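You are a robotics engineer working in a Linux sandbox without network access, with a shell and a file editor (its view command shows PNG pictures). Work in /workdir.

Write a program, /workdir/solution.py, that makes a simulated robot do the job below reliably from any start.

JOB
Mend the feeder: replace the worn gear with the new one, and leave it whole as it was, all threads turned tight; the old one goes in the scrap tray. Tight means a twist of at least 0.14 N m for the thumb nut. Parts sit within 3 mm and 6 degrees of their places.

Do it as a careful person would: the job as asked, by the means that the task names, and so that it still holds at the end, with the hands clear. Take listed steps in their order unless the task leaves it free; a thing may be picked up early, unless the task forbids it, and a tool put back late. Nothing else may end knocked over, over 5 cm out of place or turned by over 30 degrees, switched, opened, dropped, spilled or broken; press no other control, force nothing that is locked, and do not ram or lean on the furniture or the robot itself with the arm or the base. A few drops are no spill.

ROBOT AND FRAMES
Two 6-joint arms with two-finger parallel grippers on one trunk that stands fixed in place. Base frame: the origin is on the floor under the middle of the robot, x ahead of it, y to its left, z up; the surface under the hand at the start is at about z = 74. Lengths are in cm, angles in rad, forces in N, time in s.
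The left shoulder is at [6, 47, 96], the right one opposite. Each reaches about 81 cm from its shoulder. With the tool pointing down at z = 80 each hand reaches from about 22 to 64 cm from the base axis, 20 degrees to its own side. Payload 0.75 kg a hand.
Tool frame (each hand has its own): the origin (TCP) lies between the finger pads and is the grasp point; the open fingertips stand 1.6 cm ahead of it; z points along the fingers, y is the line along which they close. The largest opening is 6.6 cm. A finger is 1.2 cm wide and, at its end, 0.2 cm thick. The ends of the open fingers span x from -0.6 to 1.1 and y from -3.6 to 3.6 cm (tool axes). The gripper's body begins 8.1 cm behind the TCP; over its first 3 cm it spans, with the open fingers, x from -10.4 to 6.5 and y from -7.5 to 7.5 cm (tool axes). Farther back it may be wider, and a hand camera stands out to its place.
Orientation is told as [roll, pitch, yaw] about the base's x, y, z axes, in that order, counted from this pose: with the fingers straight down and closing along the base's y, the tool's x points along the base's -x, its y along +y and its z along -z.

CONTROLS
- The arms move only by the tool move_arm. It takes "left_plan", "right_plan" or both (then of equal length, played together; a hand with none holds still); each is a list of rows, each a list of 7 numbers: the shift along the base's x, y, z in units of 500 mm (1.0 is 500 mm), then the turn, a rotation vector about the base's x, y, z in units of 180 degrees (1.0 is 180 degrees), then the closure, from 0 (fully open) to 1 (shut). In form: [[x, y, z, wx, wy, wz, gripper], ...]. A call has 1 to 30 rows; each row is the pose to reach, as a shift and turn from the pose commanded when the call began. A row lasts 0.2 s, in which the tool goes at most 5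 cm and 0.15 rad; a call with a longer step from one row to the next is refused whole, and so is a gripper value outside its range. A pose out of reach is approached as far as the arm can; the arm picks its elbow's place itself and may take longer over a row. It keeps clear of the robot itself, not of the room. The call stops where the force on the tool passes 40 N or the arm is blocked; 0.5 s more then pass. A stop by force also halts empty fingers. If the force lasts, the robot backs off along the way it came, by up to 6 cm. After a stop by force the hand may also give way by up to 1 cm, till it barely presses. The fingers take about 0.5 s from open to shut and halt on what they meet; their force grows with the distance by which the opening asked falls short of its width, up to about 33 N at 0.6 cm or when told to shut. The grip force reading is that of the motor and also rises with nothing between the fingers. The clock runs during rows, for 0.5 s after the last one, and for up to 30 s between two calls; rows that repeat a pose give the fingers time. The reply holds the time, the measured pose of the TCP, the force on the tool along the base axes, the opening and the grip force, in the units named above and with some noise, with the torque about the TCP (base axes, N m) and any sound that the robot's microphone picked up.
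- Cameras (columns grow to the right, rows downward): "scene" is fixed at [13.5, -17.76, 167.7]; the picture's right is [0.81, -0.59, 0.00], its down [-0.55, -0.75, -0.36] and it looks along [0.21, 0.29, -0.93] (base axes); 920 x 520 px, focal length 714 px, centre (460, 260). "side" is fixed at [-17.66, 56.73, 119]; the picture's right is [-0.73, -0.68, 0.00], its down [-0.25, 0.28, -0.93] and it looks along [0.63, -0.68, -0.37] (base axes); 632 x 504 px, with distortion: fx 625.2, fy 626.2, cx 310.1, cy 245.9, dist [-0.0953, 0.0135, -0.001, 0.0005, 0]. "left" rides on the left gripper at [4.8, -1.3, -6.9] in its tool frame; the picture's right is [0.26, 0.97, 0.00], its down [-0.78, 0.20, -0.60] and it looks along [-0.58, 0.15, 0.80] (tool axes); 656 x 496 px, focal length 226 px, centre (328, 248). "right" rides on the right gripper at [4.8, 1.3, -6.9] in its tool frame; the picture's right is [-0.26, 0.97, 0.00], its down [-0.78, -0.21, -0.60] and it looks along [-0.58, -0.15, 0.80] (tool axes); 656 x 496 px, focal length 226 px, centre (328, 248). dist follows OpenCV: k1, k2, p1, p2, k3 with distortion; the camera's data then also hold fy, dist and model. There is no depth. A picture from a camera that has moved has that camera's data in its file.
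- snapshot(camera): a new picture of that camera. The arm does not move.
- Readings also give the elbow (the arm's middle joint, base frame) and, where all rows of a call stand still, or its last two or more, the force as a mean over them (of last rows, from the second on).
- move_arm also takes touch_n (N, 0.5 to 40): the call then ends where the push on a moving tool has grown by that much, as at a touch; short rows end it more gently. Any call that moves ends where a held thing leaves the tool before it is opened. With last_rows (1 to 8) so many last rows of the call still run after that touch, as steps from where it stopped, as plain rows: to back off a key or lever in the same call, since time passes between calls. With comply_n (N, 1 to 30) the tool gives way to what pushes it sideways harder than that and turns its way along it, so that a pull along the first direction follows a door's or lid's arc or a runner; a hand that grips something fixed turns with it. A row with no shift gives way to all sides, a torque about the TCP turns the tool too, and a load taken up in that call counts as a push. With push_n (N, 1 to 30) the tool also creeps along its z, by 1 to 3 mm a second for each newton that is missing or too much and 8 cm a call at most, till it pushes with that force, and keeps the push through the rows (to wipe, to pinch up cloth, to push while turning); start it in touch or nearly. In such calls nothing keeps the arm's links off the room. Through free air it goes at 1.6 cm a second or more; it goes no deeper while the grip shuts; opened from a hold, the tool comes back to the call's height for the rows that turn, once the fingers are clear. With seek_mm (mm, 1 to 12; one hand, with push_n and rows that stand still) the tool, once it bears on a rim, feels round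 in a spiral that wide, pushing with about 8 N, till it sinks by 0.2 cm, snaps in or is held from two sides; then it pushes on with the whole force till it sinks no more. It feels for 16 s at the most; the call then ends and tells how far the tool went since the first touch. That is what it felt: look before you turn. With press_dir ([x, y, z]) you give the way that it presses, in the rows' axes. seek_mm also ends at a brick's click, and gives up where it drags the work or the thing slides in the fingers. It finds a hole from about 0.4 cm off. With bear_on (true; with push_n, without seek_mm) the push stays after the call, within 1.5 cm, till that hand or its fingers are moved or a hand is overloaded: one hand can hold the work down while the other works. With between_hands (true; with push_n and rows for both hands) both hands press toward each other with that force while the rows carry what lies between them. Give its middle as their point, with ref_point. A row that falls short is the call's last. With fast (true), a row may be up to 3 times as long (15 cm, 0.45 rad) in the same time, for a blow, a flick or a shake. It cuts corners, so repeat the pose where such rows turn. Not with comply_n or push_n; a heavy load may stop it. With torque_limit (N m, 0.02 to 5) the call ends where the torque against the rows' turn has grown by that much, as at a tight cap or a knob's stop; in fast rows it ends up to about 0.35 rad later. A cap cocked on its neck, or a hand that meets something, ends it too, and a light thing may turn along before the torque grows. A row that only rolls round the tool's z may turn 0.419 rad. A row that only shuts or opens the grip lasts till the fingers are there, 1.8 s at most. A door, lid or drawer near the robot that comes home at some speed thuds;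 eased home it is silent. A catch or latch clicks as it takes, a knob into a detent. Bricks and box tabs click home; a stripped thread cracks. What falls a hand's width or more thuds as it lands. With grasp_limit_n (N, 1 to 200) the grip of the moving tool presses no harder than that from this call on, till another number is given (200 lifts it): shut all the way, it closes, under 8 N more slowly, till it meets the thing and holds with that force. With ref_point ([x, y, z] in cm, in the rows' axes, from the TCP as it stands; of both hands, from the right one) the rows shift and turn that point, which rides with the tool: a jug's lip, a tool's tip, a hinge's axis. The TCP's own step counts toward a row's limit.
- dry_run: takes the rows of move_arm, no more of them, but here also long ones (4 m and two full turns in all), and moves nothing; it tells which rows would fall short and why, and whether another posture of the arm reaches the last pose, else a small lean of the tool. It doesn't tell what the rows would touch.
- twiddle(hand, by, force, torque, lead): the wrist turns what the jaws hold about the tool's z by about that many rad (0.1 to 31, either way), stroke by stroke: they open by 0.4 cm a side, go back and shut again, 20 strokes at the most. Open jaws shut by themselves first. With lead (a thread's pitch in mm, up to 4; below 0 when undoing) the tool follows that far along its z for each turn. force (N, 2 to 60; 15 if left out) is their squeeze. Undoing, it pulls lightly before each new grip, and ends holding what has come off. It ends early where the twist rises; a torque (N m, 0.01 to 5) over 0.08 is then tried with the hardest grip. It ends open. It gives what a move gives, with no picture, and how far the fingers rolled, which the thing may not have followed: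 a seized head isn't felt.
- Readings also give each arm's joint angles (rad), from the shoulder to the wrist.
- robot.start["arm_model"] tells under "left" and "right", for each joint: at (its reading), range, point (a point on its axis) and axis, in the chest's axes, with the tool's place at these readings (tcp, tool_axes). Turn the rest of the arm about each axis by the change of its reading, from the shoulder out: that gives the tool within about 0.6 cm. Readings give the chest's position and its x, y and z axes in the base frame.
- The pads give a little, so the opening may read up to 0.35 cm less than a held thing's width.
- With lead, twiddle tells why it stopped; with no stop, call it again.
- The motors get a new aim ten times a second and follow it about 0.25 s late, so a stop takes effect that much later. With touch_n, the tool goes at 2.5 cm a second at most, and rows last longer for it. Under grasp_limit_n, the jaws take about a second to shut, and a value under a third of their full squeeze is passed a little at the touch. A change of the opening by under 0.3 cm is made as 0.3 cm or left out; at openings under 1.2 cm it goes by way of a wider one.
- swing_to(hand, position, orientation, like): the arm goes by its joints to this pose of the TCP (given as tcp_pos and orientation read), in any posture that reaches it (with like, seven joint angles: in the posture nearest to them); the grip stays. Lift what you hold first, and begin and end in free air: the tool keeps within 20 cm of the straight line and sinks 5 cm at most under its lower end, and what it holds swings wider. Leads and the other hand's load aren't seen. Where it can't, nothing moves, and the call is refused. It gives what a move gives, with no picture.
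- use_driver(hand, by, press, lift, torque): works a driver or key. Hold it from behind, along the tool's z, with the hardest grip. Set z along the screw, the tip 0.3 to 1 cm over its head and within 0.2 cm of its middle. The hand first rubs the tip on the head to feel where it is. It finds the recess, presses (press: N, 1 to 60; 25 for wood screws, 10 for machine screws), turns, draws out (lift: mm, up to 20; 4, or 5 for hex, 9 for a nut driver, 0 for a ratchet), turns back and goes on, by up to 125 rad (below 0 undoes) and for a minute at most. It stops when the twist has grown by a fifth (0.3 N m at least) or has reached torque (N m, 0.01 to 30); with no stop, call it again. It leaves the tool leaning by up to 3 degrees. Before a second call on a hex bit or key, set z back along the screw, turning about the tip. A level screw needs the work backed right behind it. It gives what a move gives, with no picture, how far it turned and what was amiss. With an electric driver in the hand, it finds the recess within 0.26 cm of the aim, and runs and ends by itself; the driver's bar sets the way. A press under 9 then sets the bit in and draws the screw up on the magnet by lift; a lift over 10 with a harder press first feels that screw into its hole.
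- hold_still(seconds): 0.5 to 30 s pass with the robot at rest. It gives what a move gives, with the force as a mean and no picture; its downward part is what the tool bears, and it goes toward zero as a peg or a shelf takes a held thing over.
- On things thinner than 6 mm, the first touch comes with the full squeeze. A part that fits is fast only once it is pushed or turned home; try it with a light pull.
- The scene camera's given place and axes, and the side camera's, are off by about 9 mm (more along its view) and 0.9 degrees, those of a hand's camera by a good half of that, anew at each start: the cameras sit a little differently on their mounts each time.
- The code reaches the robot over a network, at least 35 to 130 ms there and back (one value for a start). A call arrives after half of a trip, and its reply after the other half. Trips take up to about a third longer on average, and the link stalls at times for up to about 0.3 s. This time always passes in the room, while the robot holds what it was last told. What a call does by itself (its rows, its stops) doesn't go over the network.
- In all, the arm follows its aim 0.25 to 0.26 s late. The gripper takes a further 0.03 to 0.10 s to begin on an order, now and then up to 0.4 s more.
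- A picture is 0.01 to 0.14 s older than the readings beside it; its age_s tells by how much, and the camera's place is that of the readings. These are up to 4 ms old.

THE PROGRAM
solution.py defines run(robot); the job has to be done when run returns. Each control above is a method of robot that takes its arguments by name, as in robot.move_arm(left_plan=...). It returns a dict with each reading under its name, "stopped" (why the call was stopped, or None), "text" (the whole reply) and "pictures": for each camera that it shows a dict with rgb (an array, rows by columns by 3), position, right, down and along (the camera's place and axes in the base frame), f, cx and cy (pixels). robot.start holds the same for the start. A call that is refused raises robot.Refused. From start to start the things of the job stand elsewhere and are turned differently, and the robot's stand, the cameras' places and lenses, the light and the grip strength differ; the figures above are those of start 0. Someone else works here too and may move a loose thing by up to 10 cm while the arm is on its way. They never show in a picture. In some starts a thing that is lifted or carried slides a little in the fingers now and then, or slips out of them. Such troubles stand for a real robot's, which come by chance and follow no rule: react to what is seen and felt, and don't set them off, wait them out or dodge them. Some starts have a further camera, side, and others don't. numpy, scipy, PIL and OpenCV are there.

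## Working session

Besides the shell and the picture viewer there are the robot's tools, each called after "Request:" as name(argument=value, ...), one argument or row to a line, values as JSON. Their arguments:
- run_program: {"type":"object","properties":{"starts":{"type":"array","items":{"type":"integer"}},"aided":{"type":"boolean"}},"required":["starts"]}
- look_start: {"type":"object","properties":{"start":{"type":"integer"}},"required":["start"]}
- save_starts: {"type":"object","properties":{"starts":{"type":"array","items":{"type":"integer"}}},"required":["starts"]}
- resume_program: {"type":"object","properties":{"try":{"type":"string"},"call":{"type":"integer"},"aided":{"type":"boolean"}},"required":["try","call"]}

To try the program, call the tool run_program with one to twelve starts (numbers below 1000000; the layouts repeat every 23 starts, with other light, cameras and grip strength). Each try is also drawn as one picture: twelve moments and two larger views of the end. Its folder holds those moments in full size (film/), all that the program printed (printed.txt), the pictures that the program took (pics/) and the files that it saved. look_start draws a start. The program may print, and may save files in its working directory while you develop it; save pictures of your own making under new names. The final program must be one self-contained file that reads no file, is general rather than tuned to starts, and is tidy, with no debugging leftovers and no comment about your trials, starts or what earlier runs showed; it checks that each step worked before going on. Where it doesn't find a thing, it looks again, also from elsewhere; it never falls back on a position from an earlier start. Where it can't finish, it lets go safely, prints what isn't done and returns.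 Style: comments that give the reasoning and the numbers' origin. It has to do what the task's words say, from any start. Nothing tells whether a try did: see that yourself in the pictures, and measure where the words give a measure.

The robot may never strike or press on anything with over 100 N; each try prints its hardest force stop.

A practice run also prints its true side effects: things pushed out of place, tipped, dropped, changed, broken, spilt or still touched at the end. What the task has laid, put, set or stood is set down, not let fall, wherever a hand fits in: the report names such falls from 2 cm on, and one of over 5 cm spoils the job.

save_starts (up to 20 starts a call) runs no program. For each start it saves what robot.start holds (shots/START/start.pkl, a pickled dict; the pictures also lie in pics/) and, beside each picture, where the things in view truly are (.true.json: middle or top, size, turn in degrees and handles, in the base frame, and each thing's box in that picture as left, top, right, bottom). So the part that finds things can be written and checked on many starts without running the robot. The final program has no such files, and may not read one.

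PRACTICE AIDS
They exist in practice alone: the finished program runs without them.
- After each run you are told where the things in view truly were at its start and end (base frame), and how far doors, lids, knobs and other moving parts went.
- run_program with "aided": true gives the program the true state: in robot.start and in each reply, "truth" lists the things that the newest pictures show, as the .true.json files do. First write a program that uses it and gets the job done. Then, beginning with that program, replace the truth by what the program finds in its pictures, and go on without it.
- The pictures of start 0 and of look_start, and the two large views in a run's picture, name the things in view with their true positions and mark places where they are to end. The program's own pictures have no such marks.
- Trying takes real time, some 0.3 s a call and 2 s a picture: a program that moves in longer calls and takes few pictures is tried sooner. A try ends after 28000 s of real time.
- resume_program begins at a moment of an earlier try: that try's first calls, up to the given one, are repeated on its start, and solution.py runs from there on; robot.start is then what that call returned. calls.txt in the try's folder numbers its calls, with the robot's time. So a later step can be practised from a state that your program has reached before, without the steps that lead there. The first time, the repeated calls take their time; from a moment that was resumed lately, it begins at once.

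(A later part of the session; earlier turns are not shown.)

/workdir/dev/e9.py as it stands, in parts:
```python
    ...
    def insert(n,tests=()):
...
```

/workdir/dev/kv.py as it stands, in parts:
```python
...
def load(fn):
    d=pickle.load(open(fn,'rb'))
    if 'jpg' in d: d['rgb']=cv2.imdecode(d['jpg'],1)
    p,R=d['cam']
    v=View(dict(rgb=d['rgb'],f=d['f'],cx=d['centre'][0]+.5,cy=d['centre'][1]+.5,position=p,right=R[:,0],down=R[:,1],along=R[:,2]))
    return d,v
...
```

View /workdir/v/t1.png

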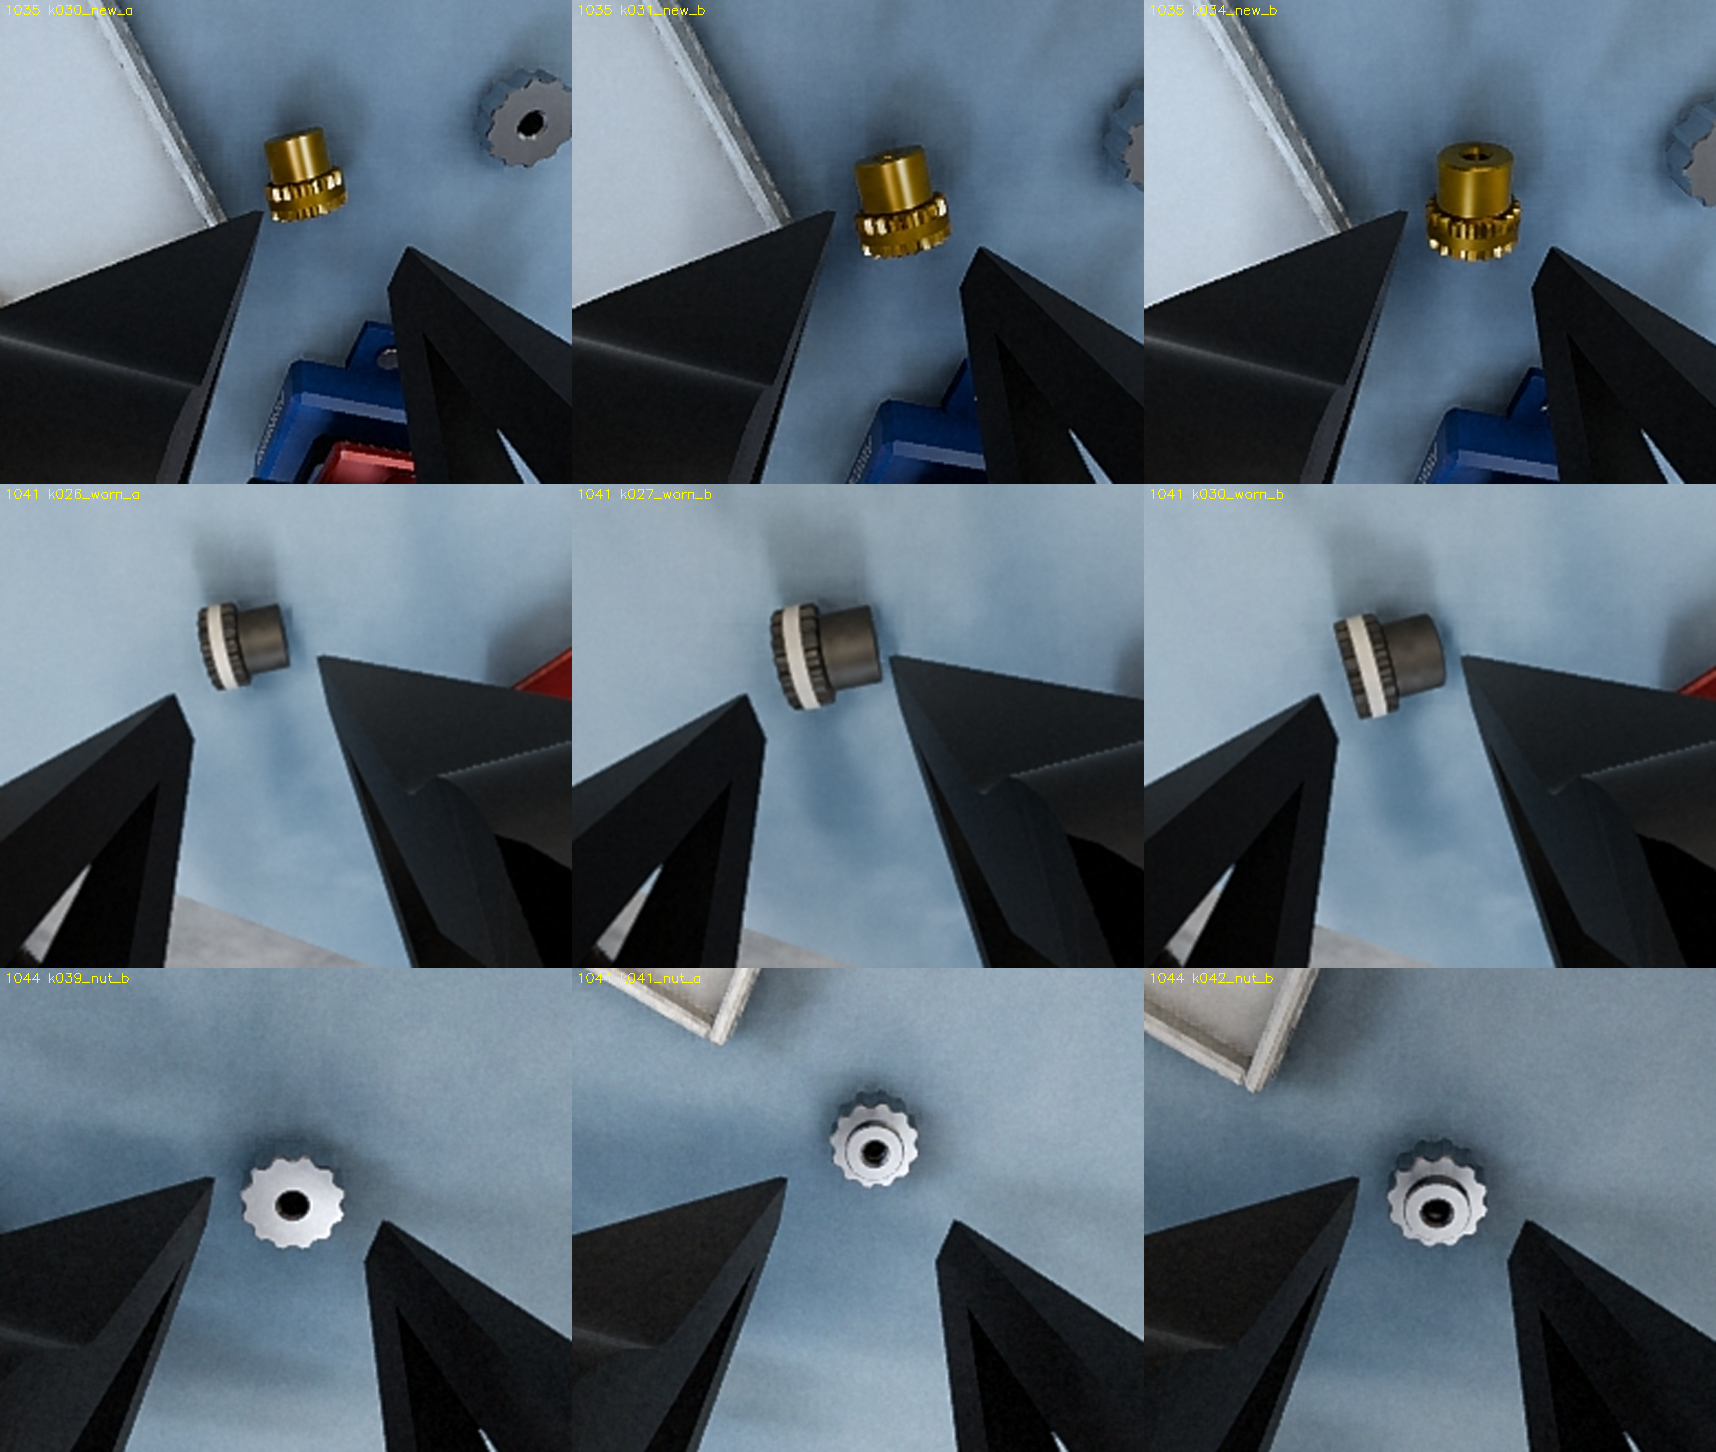

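```bash
cd /workdir; python3 dev/kv.py v/t2.png 3 2.0 180,90,480,330 runs/023_start1014/k046* runs/023_start1014/k050* runs/023_start1014/k053* runs/025_start1044/k072* runs/025_start1044/k007* runs/025_start1044/k008*; python3 - <<'E'
import pickle,glob,numpy as np
f=sorted(glob.glob('shots/*/start.pkl'))[0]
s=pickle.load(open(f,'rb'))
m=s['arm_model']['left']
for k in ('at','range','axis','point'): print(k,m[k])
for fn in ['runs/025_start1044/k080_scene.pkl','runs/023_start1014/k045_scene.pkl']:
    d=pickle.load(open(fn,'rb'))
    for t in d['truth']: print({k:t[k] for k in t if k in('name','centre','tilt','yaw')})
E
grep -v -E '^   step|^fixed' runs/023_start1014/log.txt | tail -45 | cut -c1-170
```

```text
at [1.04057, 0.15725, 0.00017, 1.25873, 0.00105, 1.74638, 1.03725]
range [[-3.05433, 3.05433], [-1.81514, 1.22173], [0.0, 0.0], [0.03491, 3.10669], [-3.05433, 3.05433], [-1.8326, 2.19911], [-3.05433, 3.05433]]
axis [[0.0, 0.0, -1.0], [0.8627, 0.5058, 0.0], [0.0, 0.0, 0.0], [0.8627, 0.5058, 0.0], [-0.4997, 0.8523, -0.1543], [0.8628, 0.5056, -0.0011], [0.0114, -0.0173, 0.9998]]
point [[6.0, 47.0, -4.8], [6.0, 47.0, 0.0], [6.0, 47.0, 0.0], [11.35, 37.87, 28.7], [21.34, 20.83, 31.78], [26.34, 12.3, 33.33], [26.22, 12.48, 22.85]]
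{'name': 'new gear', 'centre': [46.0, 10.0, 80.0], 'yaw': -105.0, 'tilt': 0}
{'name': 'feeder cover', 'centre': [46.0, 10.1, 81.6], 'yaw': -90.0, 'tilt': 0}
{'name': 'thumb nut', 'centre': [46.0, 6.7, 82.7], 'yaw': -57.0, 'tilt': 0}
{'name': 'feed wheel', 'centre': [46.0, 10.0, 83.2], 'yaw': -89.0, 'tilt': 0}
{'name': 'worn gear', 'centre': [43.8, -5.8, 75.4], 'yaw': -82.0, 'tilt': 0}
{'name': 'scrap tray', 'yaw': -31.0}
{'name': 'red fuse', 'centre': [42.5, 45.8, 75.8], 'yaw': -90.0, 'tilt': 0}
{'name': 'blue fuse', 'centre': [42.5, 40.2, 75.8], 'yaw': -90.0, 'tilt': 0}
{'name': 'fan bridge', 'centre': [32.0, 64.0, 74.7], 'yaw': -87.0, 'tilt': 0}
{'name': 'terminal block', 'centre': [48.0, 45.8, 75.8], 'yaw': -90.0, 'tilt': 0}
{'name': 'terminal block', 'centre': [48.0, 40.2, 75.8], 'yaw': -90.0, 'tilt': 0}
{'name': 'module stand', 'centre': [48.0, 43.0, 74.7], 'yaw': -90.0, 'tilt': 0}
{'name': 'memory card', 'centre': [53.5, 43.0, 76.2], 'yaw': -90.0, 'tilt': 0}
{'name': 'printer controller', 'centre': [48.5, 64.0, 76.5], 'yaw': -90.0, 'tilt': 0}
{'name': 'spares dish', 'centre': [29.9, 15.5, 74.6], 'yaw': -106.0, 'tilt': 0}
{'name': 'new gear', 'centre': [41.0, 15.0, 80.0], 'yaw': -59.0, 'tilt': 0}
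{'name': 'feeder cover', 'centre': [41.0, 15.0, 81.6], 'yaw': -90.0, 'tilt': 0}
{'name': 'thumb nut', 'centre': [55.0, 1.2, 75.1], 'yaw': -166.0, 'tilt': 90}
{'name': 'feed wheel', 'centre': [42.4, 28.5, 74.8], 'yaw': -90.0, 'tilt': 0}
{'name': 'worn gear', 'centre': [34.7, 4.7, 75.4], 'yaw': -90.0, 'tilt': 0}
{'name': 'scrap tray', 'yaw': -79.0}
{'name': 'blue fuse', 'centre': [37.5, 45.2, 75.8], 'yaw': -90.0, 'tilt': 0}
{'name': 'red fuse', 'centre': [37.5, 50.8, 75.8], 'yaw': -90.0, 'tilt': 0}
{'name': 'terminal block', 'centre': [43.0, 45.2, 75.8], 'yaw': -90.0, 'tilt': 0}
{'name': 'terminal block', 'centre': [43.0, 50.8, 75.8], 'yaw': -90.0, 'tilt': 0}
{'name': 'module stand', 'centre': [43.0, 48.0, 74.7], 'yaw': -90.0, 'tilt': 0}
{'name': 'memory card', 'centre': [48.5, 48.0, 76.2], 'yaw': -90.0, 'tilt': 0}
{'name': 'spares dish', 'centre': [33.4, 24.8, 74.6], 'yaw': -58.0, 'tilt': 0}
{'name': 'fan bridge', 'centre': [27.0, 69.0, 74.7], 'yaw': -87.0, 'tilt': 0}
{'name': 'printer controller', 'centre': [43.5, 69.0, 76.5], 'yaw': -90.0, 'tilt': 0}
PIC k045_scene
sight nut ['0.49 [-2.97  8.89]', '0.47 [-2.99  8.91]', '0.43 [ 13.75 -14.15]', '0.34 [-6.29 14.29]', '0.33 [-10.44   5.11]']
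      TRUE nut [ 14.   -13.8    0.41] est-true [-16.97  22.69  -0.41] yaw -166.00 tilt 90 est tilt 0.00
MOVE put on nut #457
stance nut yaw -75.78 lean 0.00 room 0.89 cost 4.06
PIC k046_nut_a
spot nut 0.53 0.38 17 [-2.97  9.01  0.  ] moved [-0.    0.13  0.  ]
      TRUE nut [ 14.   -13.8    0.41] est-true [-16.97  22.81  -0.41] yaw -166.00 tilt 90 est tilt 0.01
MISHAP the thumb nut is not where it was #461
MOVE find nut #466
PIC k047_scene
sight nut ['0.39 [-10.42   5.29]', '0.39 [-6.33 14.4 ]', '0.34 [-11.89  10.98]', '0.28 [ 13.83 -14.09]', '0.25 [14.95 -2.45]']
PIC k048_nut_seek
sight nut ['0.38 [-8.52  5.51]', '0.38 [-6.36 14.41]', '0.38 [-6.37 14.41]', '0.37 [-8.51  5.52]', '0.34 [-11.88  11.06]']
PIC k049_nut_seek
sight nut ['0.47 [-8.53  5.64]', '0.47 [-8.53  5.64]', '0.41 [ 13.82 -14.41]', '0.39 [ 13.88 -14.44]', '0.39 [ 13.89 -14.36]']
      TRUE nut [ 14.   -13.8    0.41] est-true [-22.53  19.44  -0.41] yaw -166.00 tilt 90 est tilt 0.00
MOVE put on nut #474
stance nut yaw -45.78 lean 0.00 room 1.06 cost 3.53
PIC k050_nut_a
spot nut 0.48 0.36 16 [-8.67  5.48 -0.02] moved [-0.14 -0.16 -0.02]
      TRUE nut [ 14.   -13.8    0.41] est-true [-22.66  19.28  -0.43] yaw -166.00 tilt 90 est tilt 0.05
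MISHAP the thumb nut is not where it was #478
MOVE find nut #483
PIC k051_scene
sight nut ['0.41 [-10.51   5.04]', '0.38 [-6.29 14.4 ]', '0.37 [-11.93  11.02]', '0.24 [ 13.83 -14.09]', '0.06 [-17.27  37.52]']
PIC k052_nut_seek
sight nut ['0.46 [-6.38 14.46]', '0.46 [-6.38 14.46]', '0.38 [-6.64 14.23]', '0.31 [13.08 -1.62]', '0.29 [13.06 -1.98]']
      TRUE nut [ 14.   -13.8    0.41] est-true [-20.38  28.26  -0.41] yaw -166.00 tilt 90 est tilt 0.01
MOVE put on nut #489
stance nut yaw -90.78 lean 0.00 room 2.20 cost 0.13
PIC k053_nut_a
spot nut 0.45 0.23 7 [-8.59 13.35  0.  ] moved [-2.21 -1.11  0.  ]
      TRUE nut [ 14.   -13.8    0.41] est-true [-22.59  27.15  -0.41] yaw -166.00 tilt 90 est tilt 0.00
MISHAP the thumb nut is not where it was #493
MOVE find nut #498
PIC k054_scene
sight nut ['0.38 [-10.48   5.25]', '0.36 [-11.93  11.02]', '0.33 [-14.74  36.54]', '0.13 [ 13.67 -14.21]', '0.09 [14.87 -2.6 ]']
PIC k055_nut_seek
sight nut ['0.38 [-11.99  11.15]', '0.30 [13.76 20.13]', '0.30 [13.64 17.77]', '0.29 [14.54 25.89]', '0.29 [-4.2  12.54]']
PIC k056_nut_seek
sight nut ['0.40 [-12.1  11.5]', '0.39 [-11.89  11.12]', '0.28 [-10.77  14.25]', '0.23 [ 13.18 -12.89]', '0.23 [ 13.18 -12.88]']
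PIC k057_nut_seek
sight nut ['0.40 [-11.95  11.07]', '0.35 [15.78 21.41]', '0.24 [-10.7   13.86]', '0.24 [-7.76 15.63]', '0.22 [-6.39  6.4 ]']
FAILED the thumb nut is not to be seen
```

View /workdir/v/t2.png

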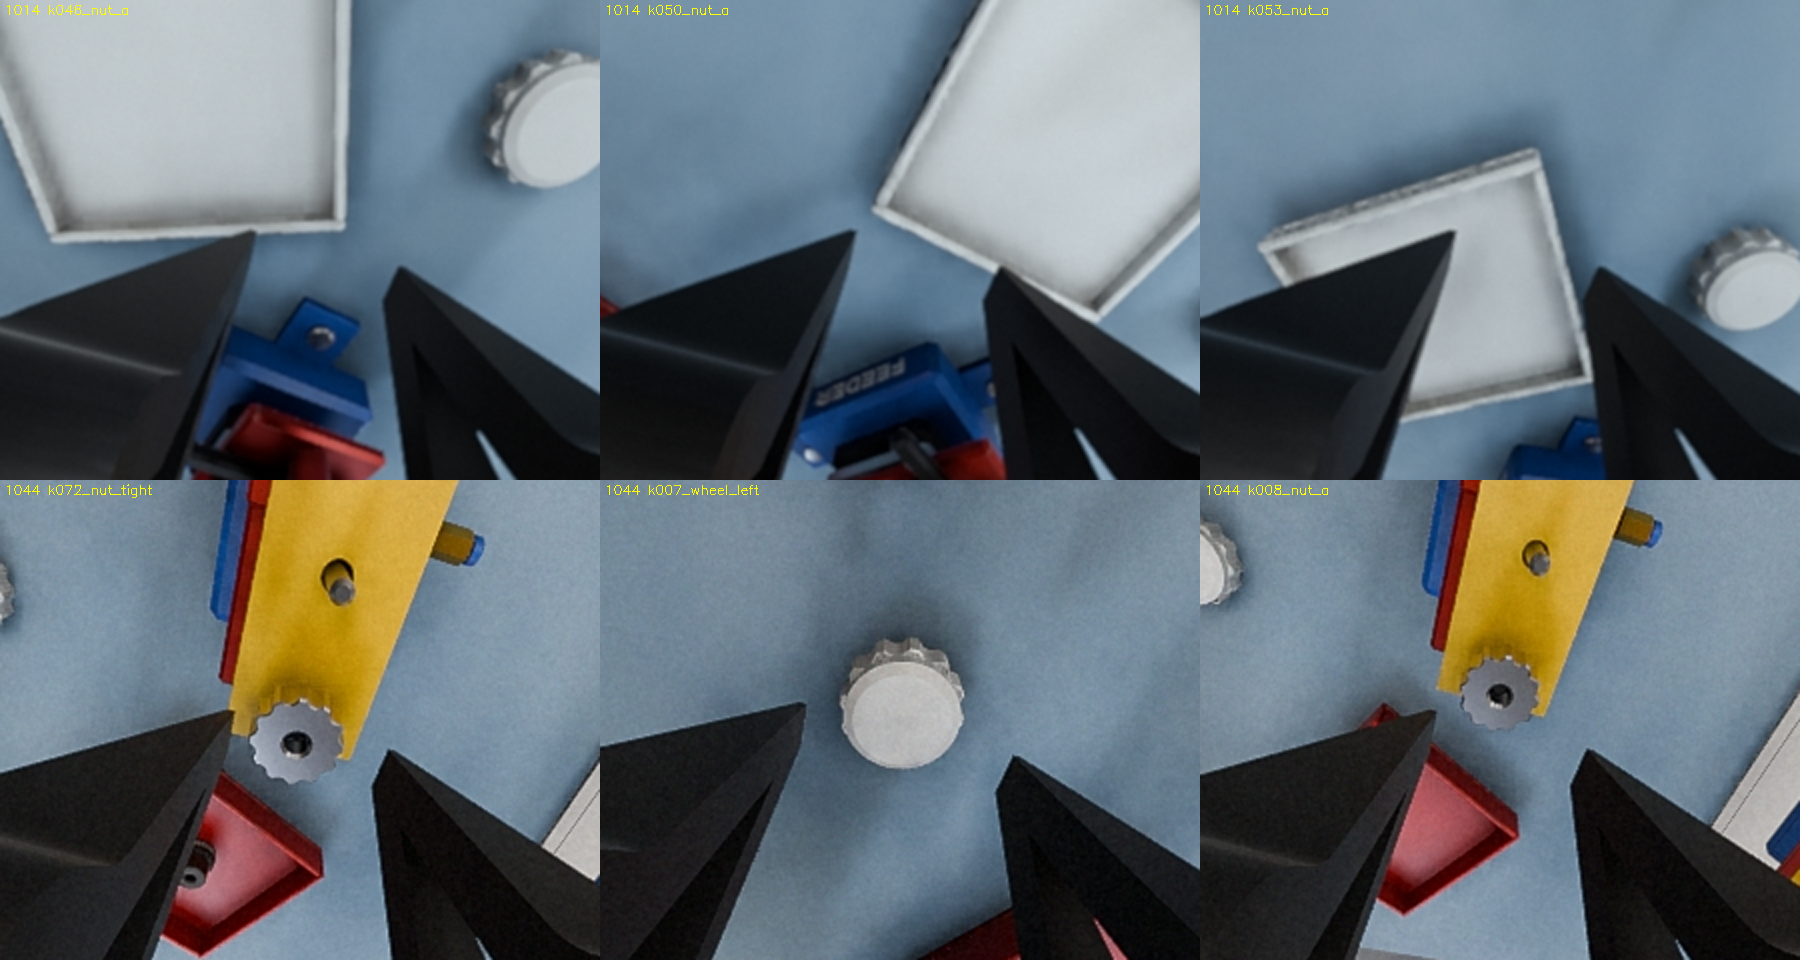

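```bash
cd /workdir; cat > dev/d1.py <<'E'
import sys; sys.argv=['x']; sys.path.insert(0,'dev')
from kv import *
ims=[]
for r,k in (('023_start1014','k045'),('025_start1044','k040'),('025_start1041','k025')):
    d0,v0=load(glob.glob(f'runs/{r}/k001*')[0]); d,v=load(glob.glob(f'runs/{r}/{k}*')[0])
    gain=np.median(v.smooth/(v0.smooth+1),axis=(0,1)); print(gain)
    diff=np.linalg.norm(v.smooth-v0.smooth*gain,axis=2); print(np.percentile(diff,[50,90,99]))
    ims.append(np.hstack([v.rgb,np.repeat(np.clip(diff*5,0,255)[...,None],3,2)]))
cv2.imwrite('v/t3.png',np.vstack(ims)[...,::-1])
E
python3 dev/d1.py
```

```text
[0.99 0.99 0.99]
[  2.48   6.43 114.42]
[0.99 0.99 0.99]
[  2.18   7.42 129.81]
[0.99 0.99 0.99]
[  1.98   4.79 120.63][ WARN:0@0.798] global loadsave.cpp:1063 imwrite_ Unsupported depth image for selected encoder is fallbacked to CV_8U.
```

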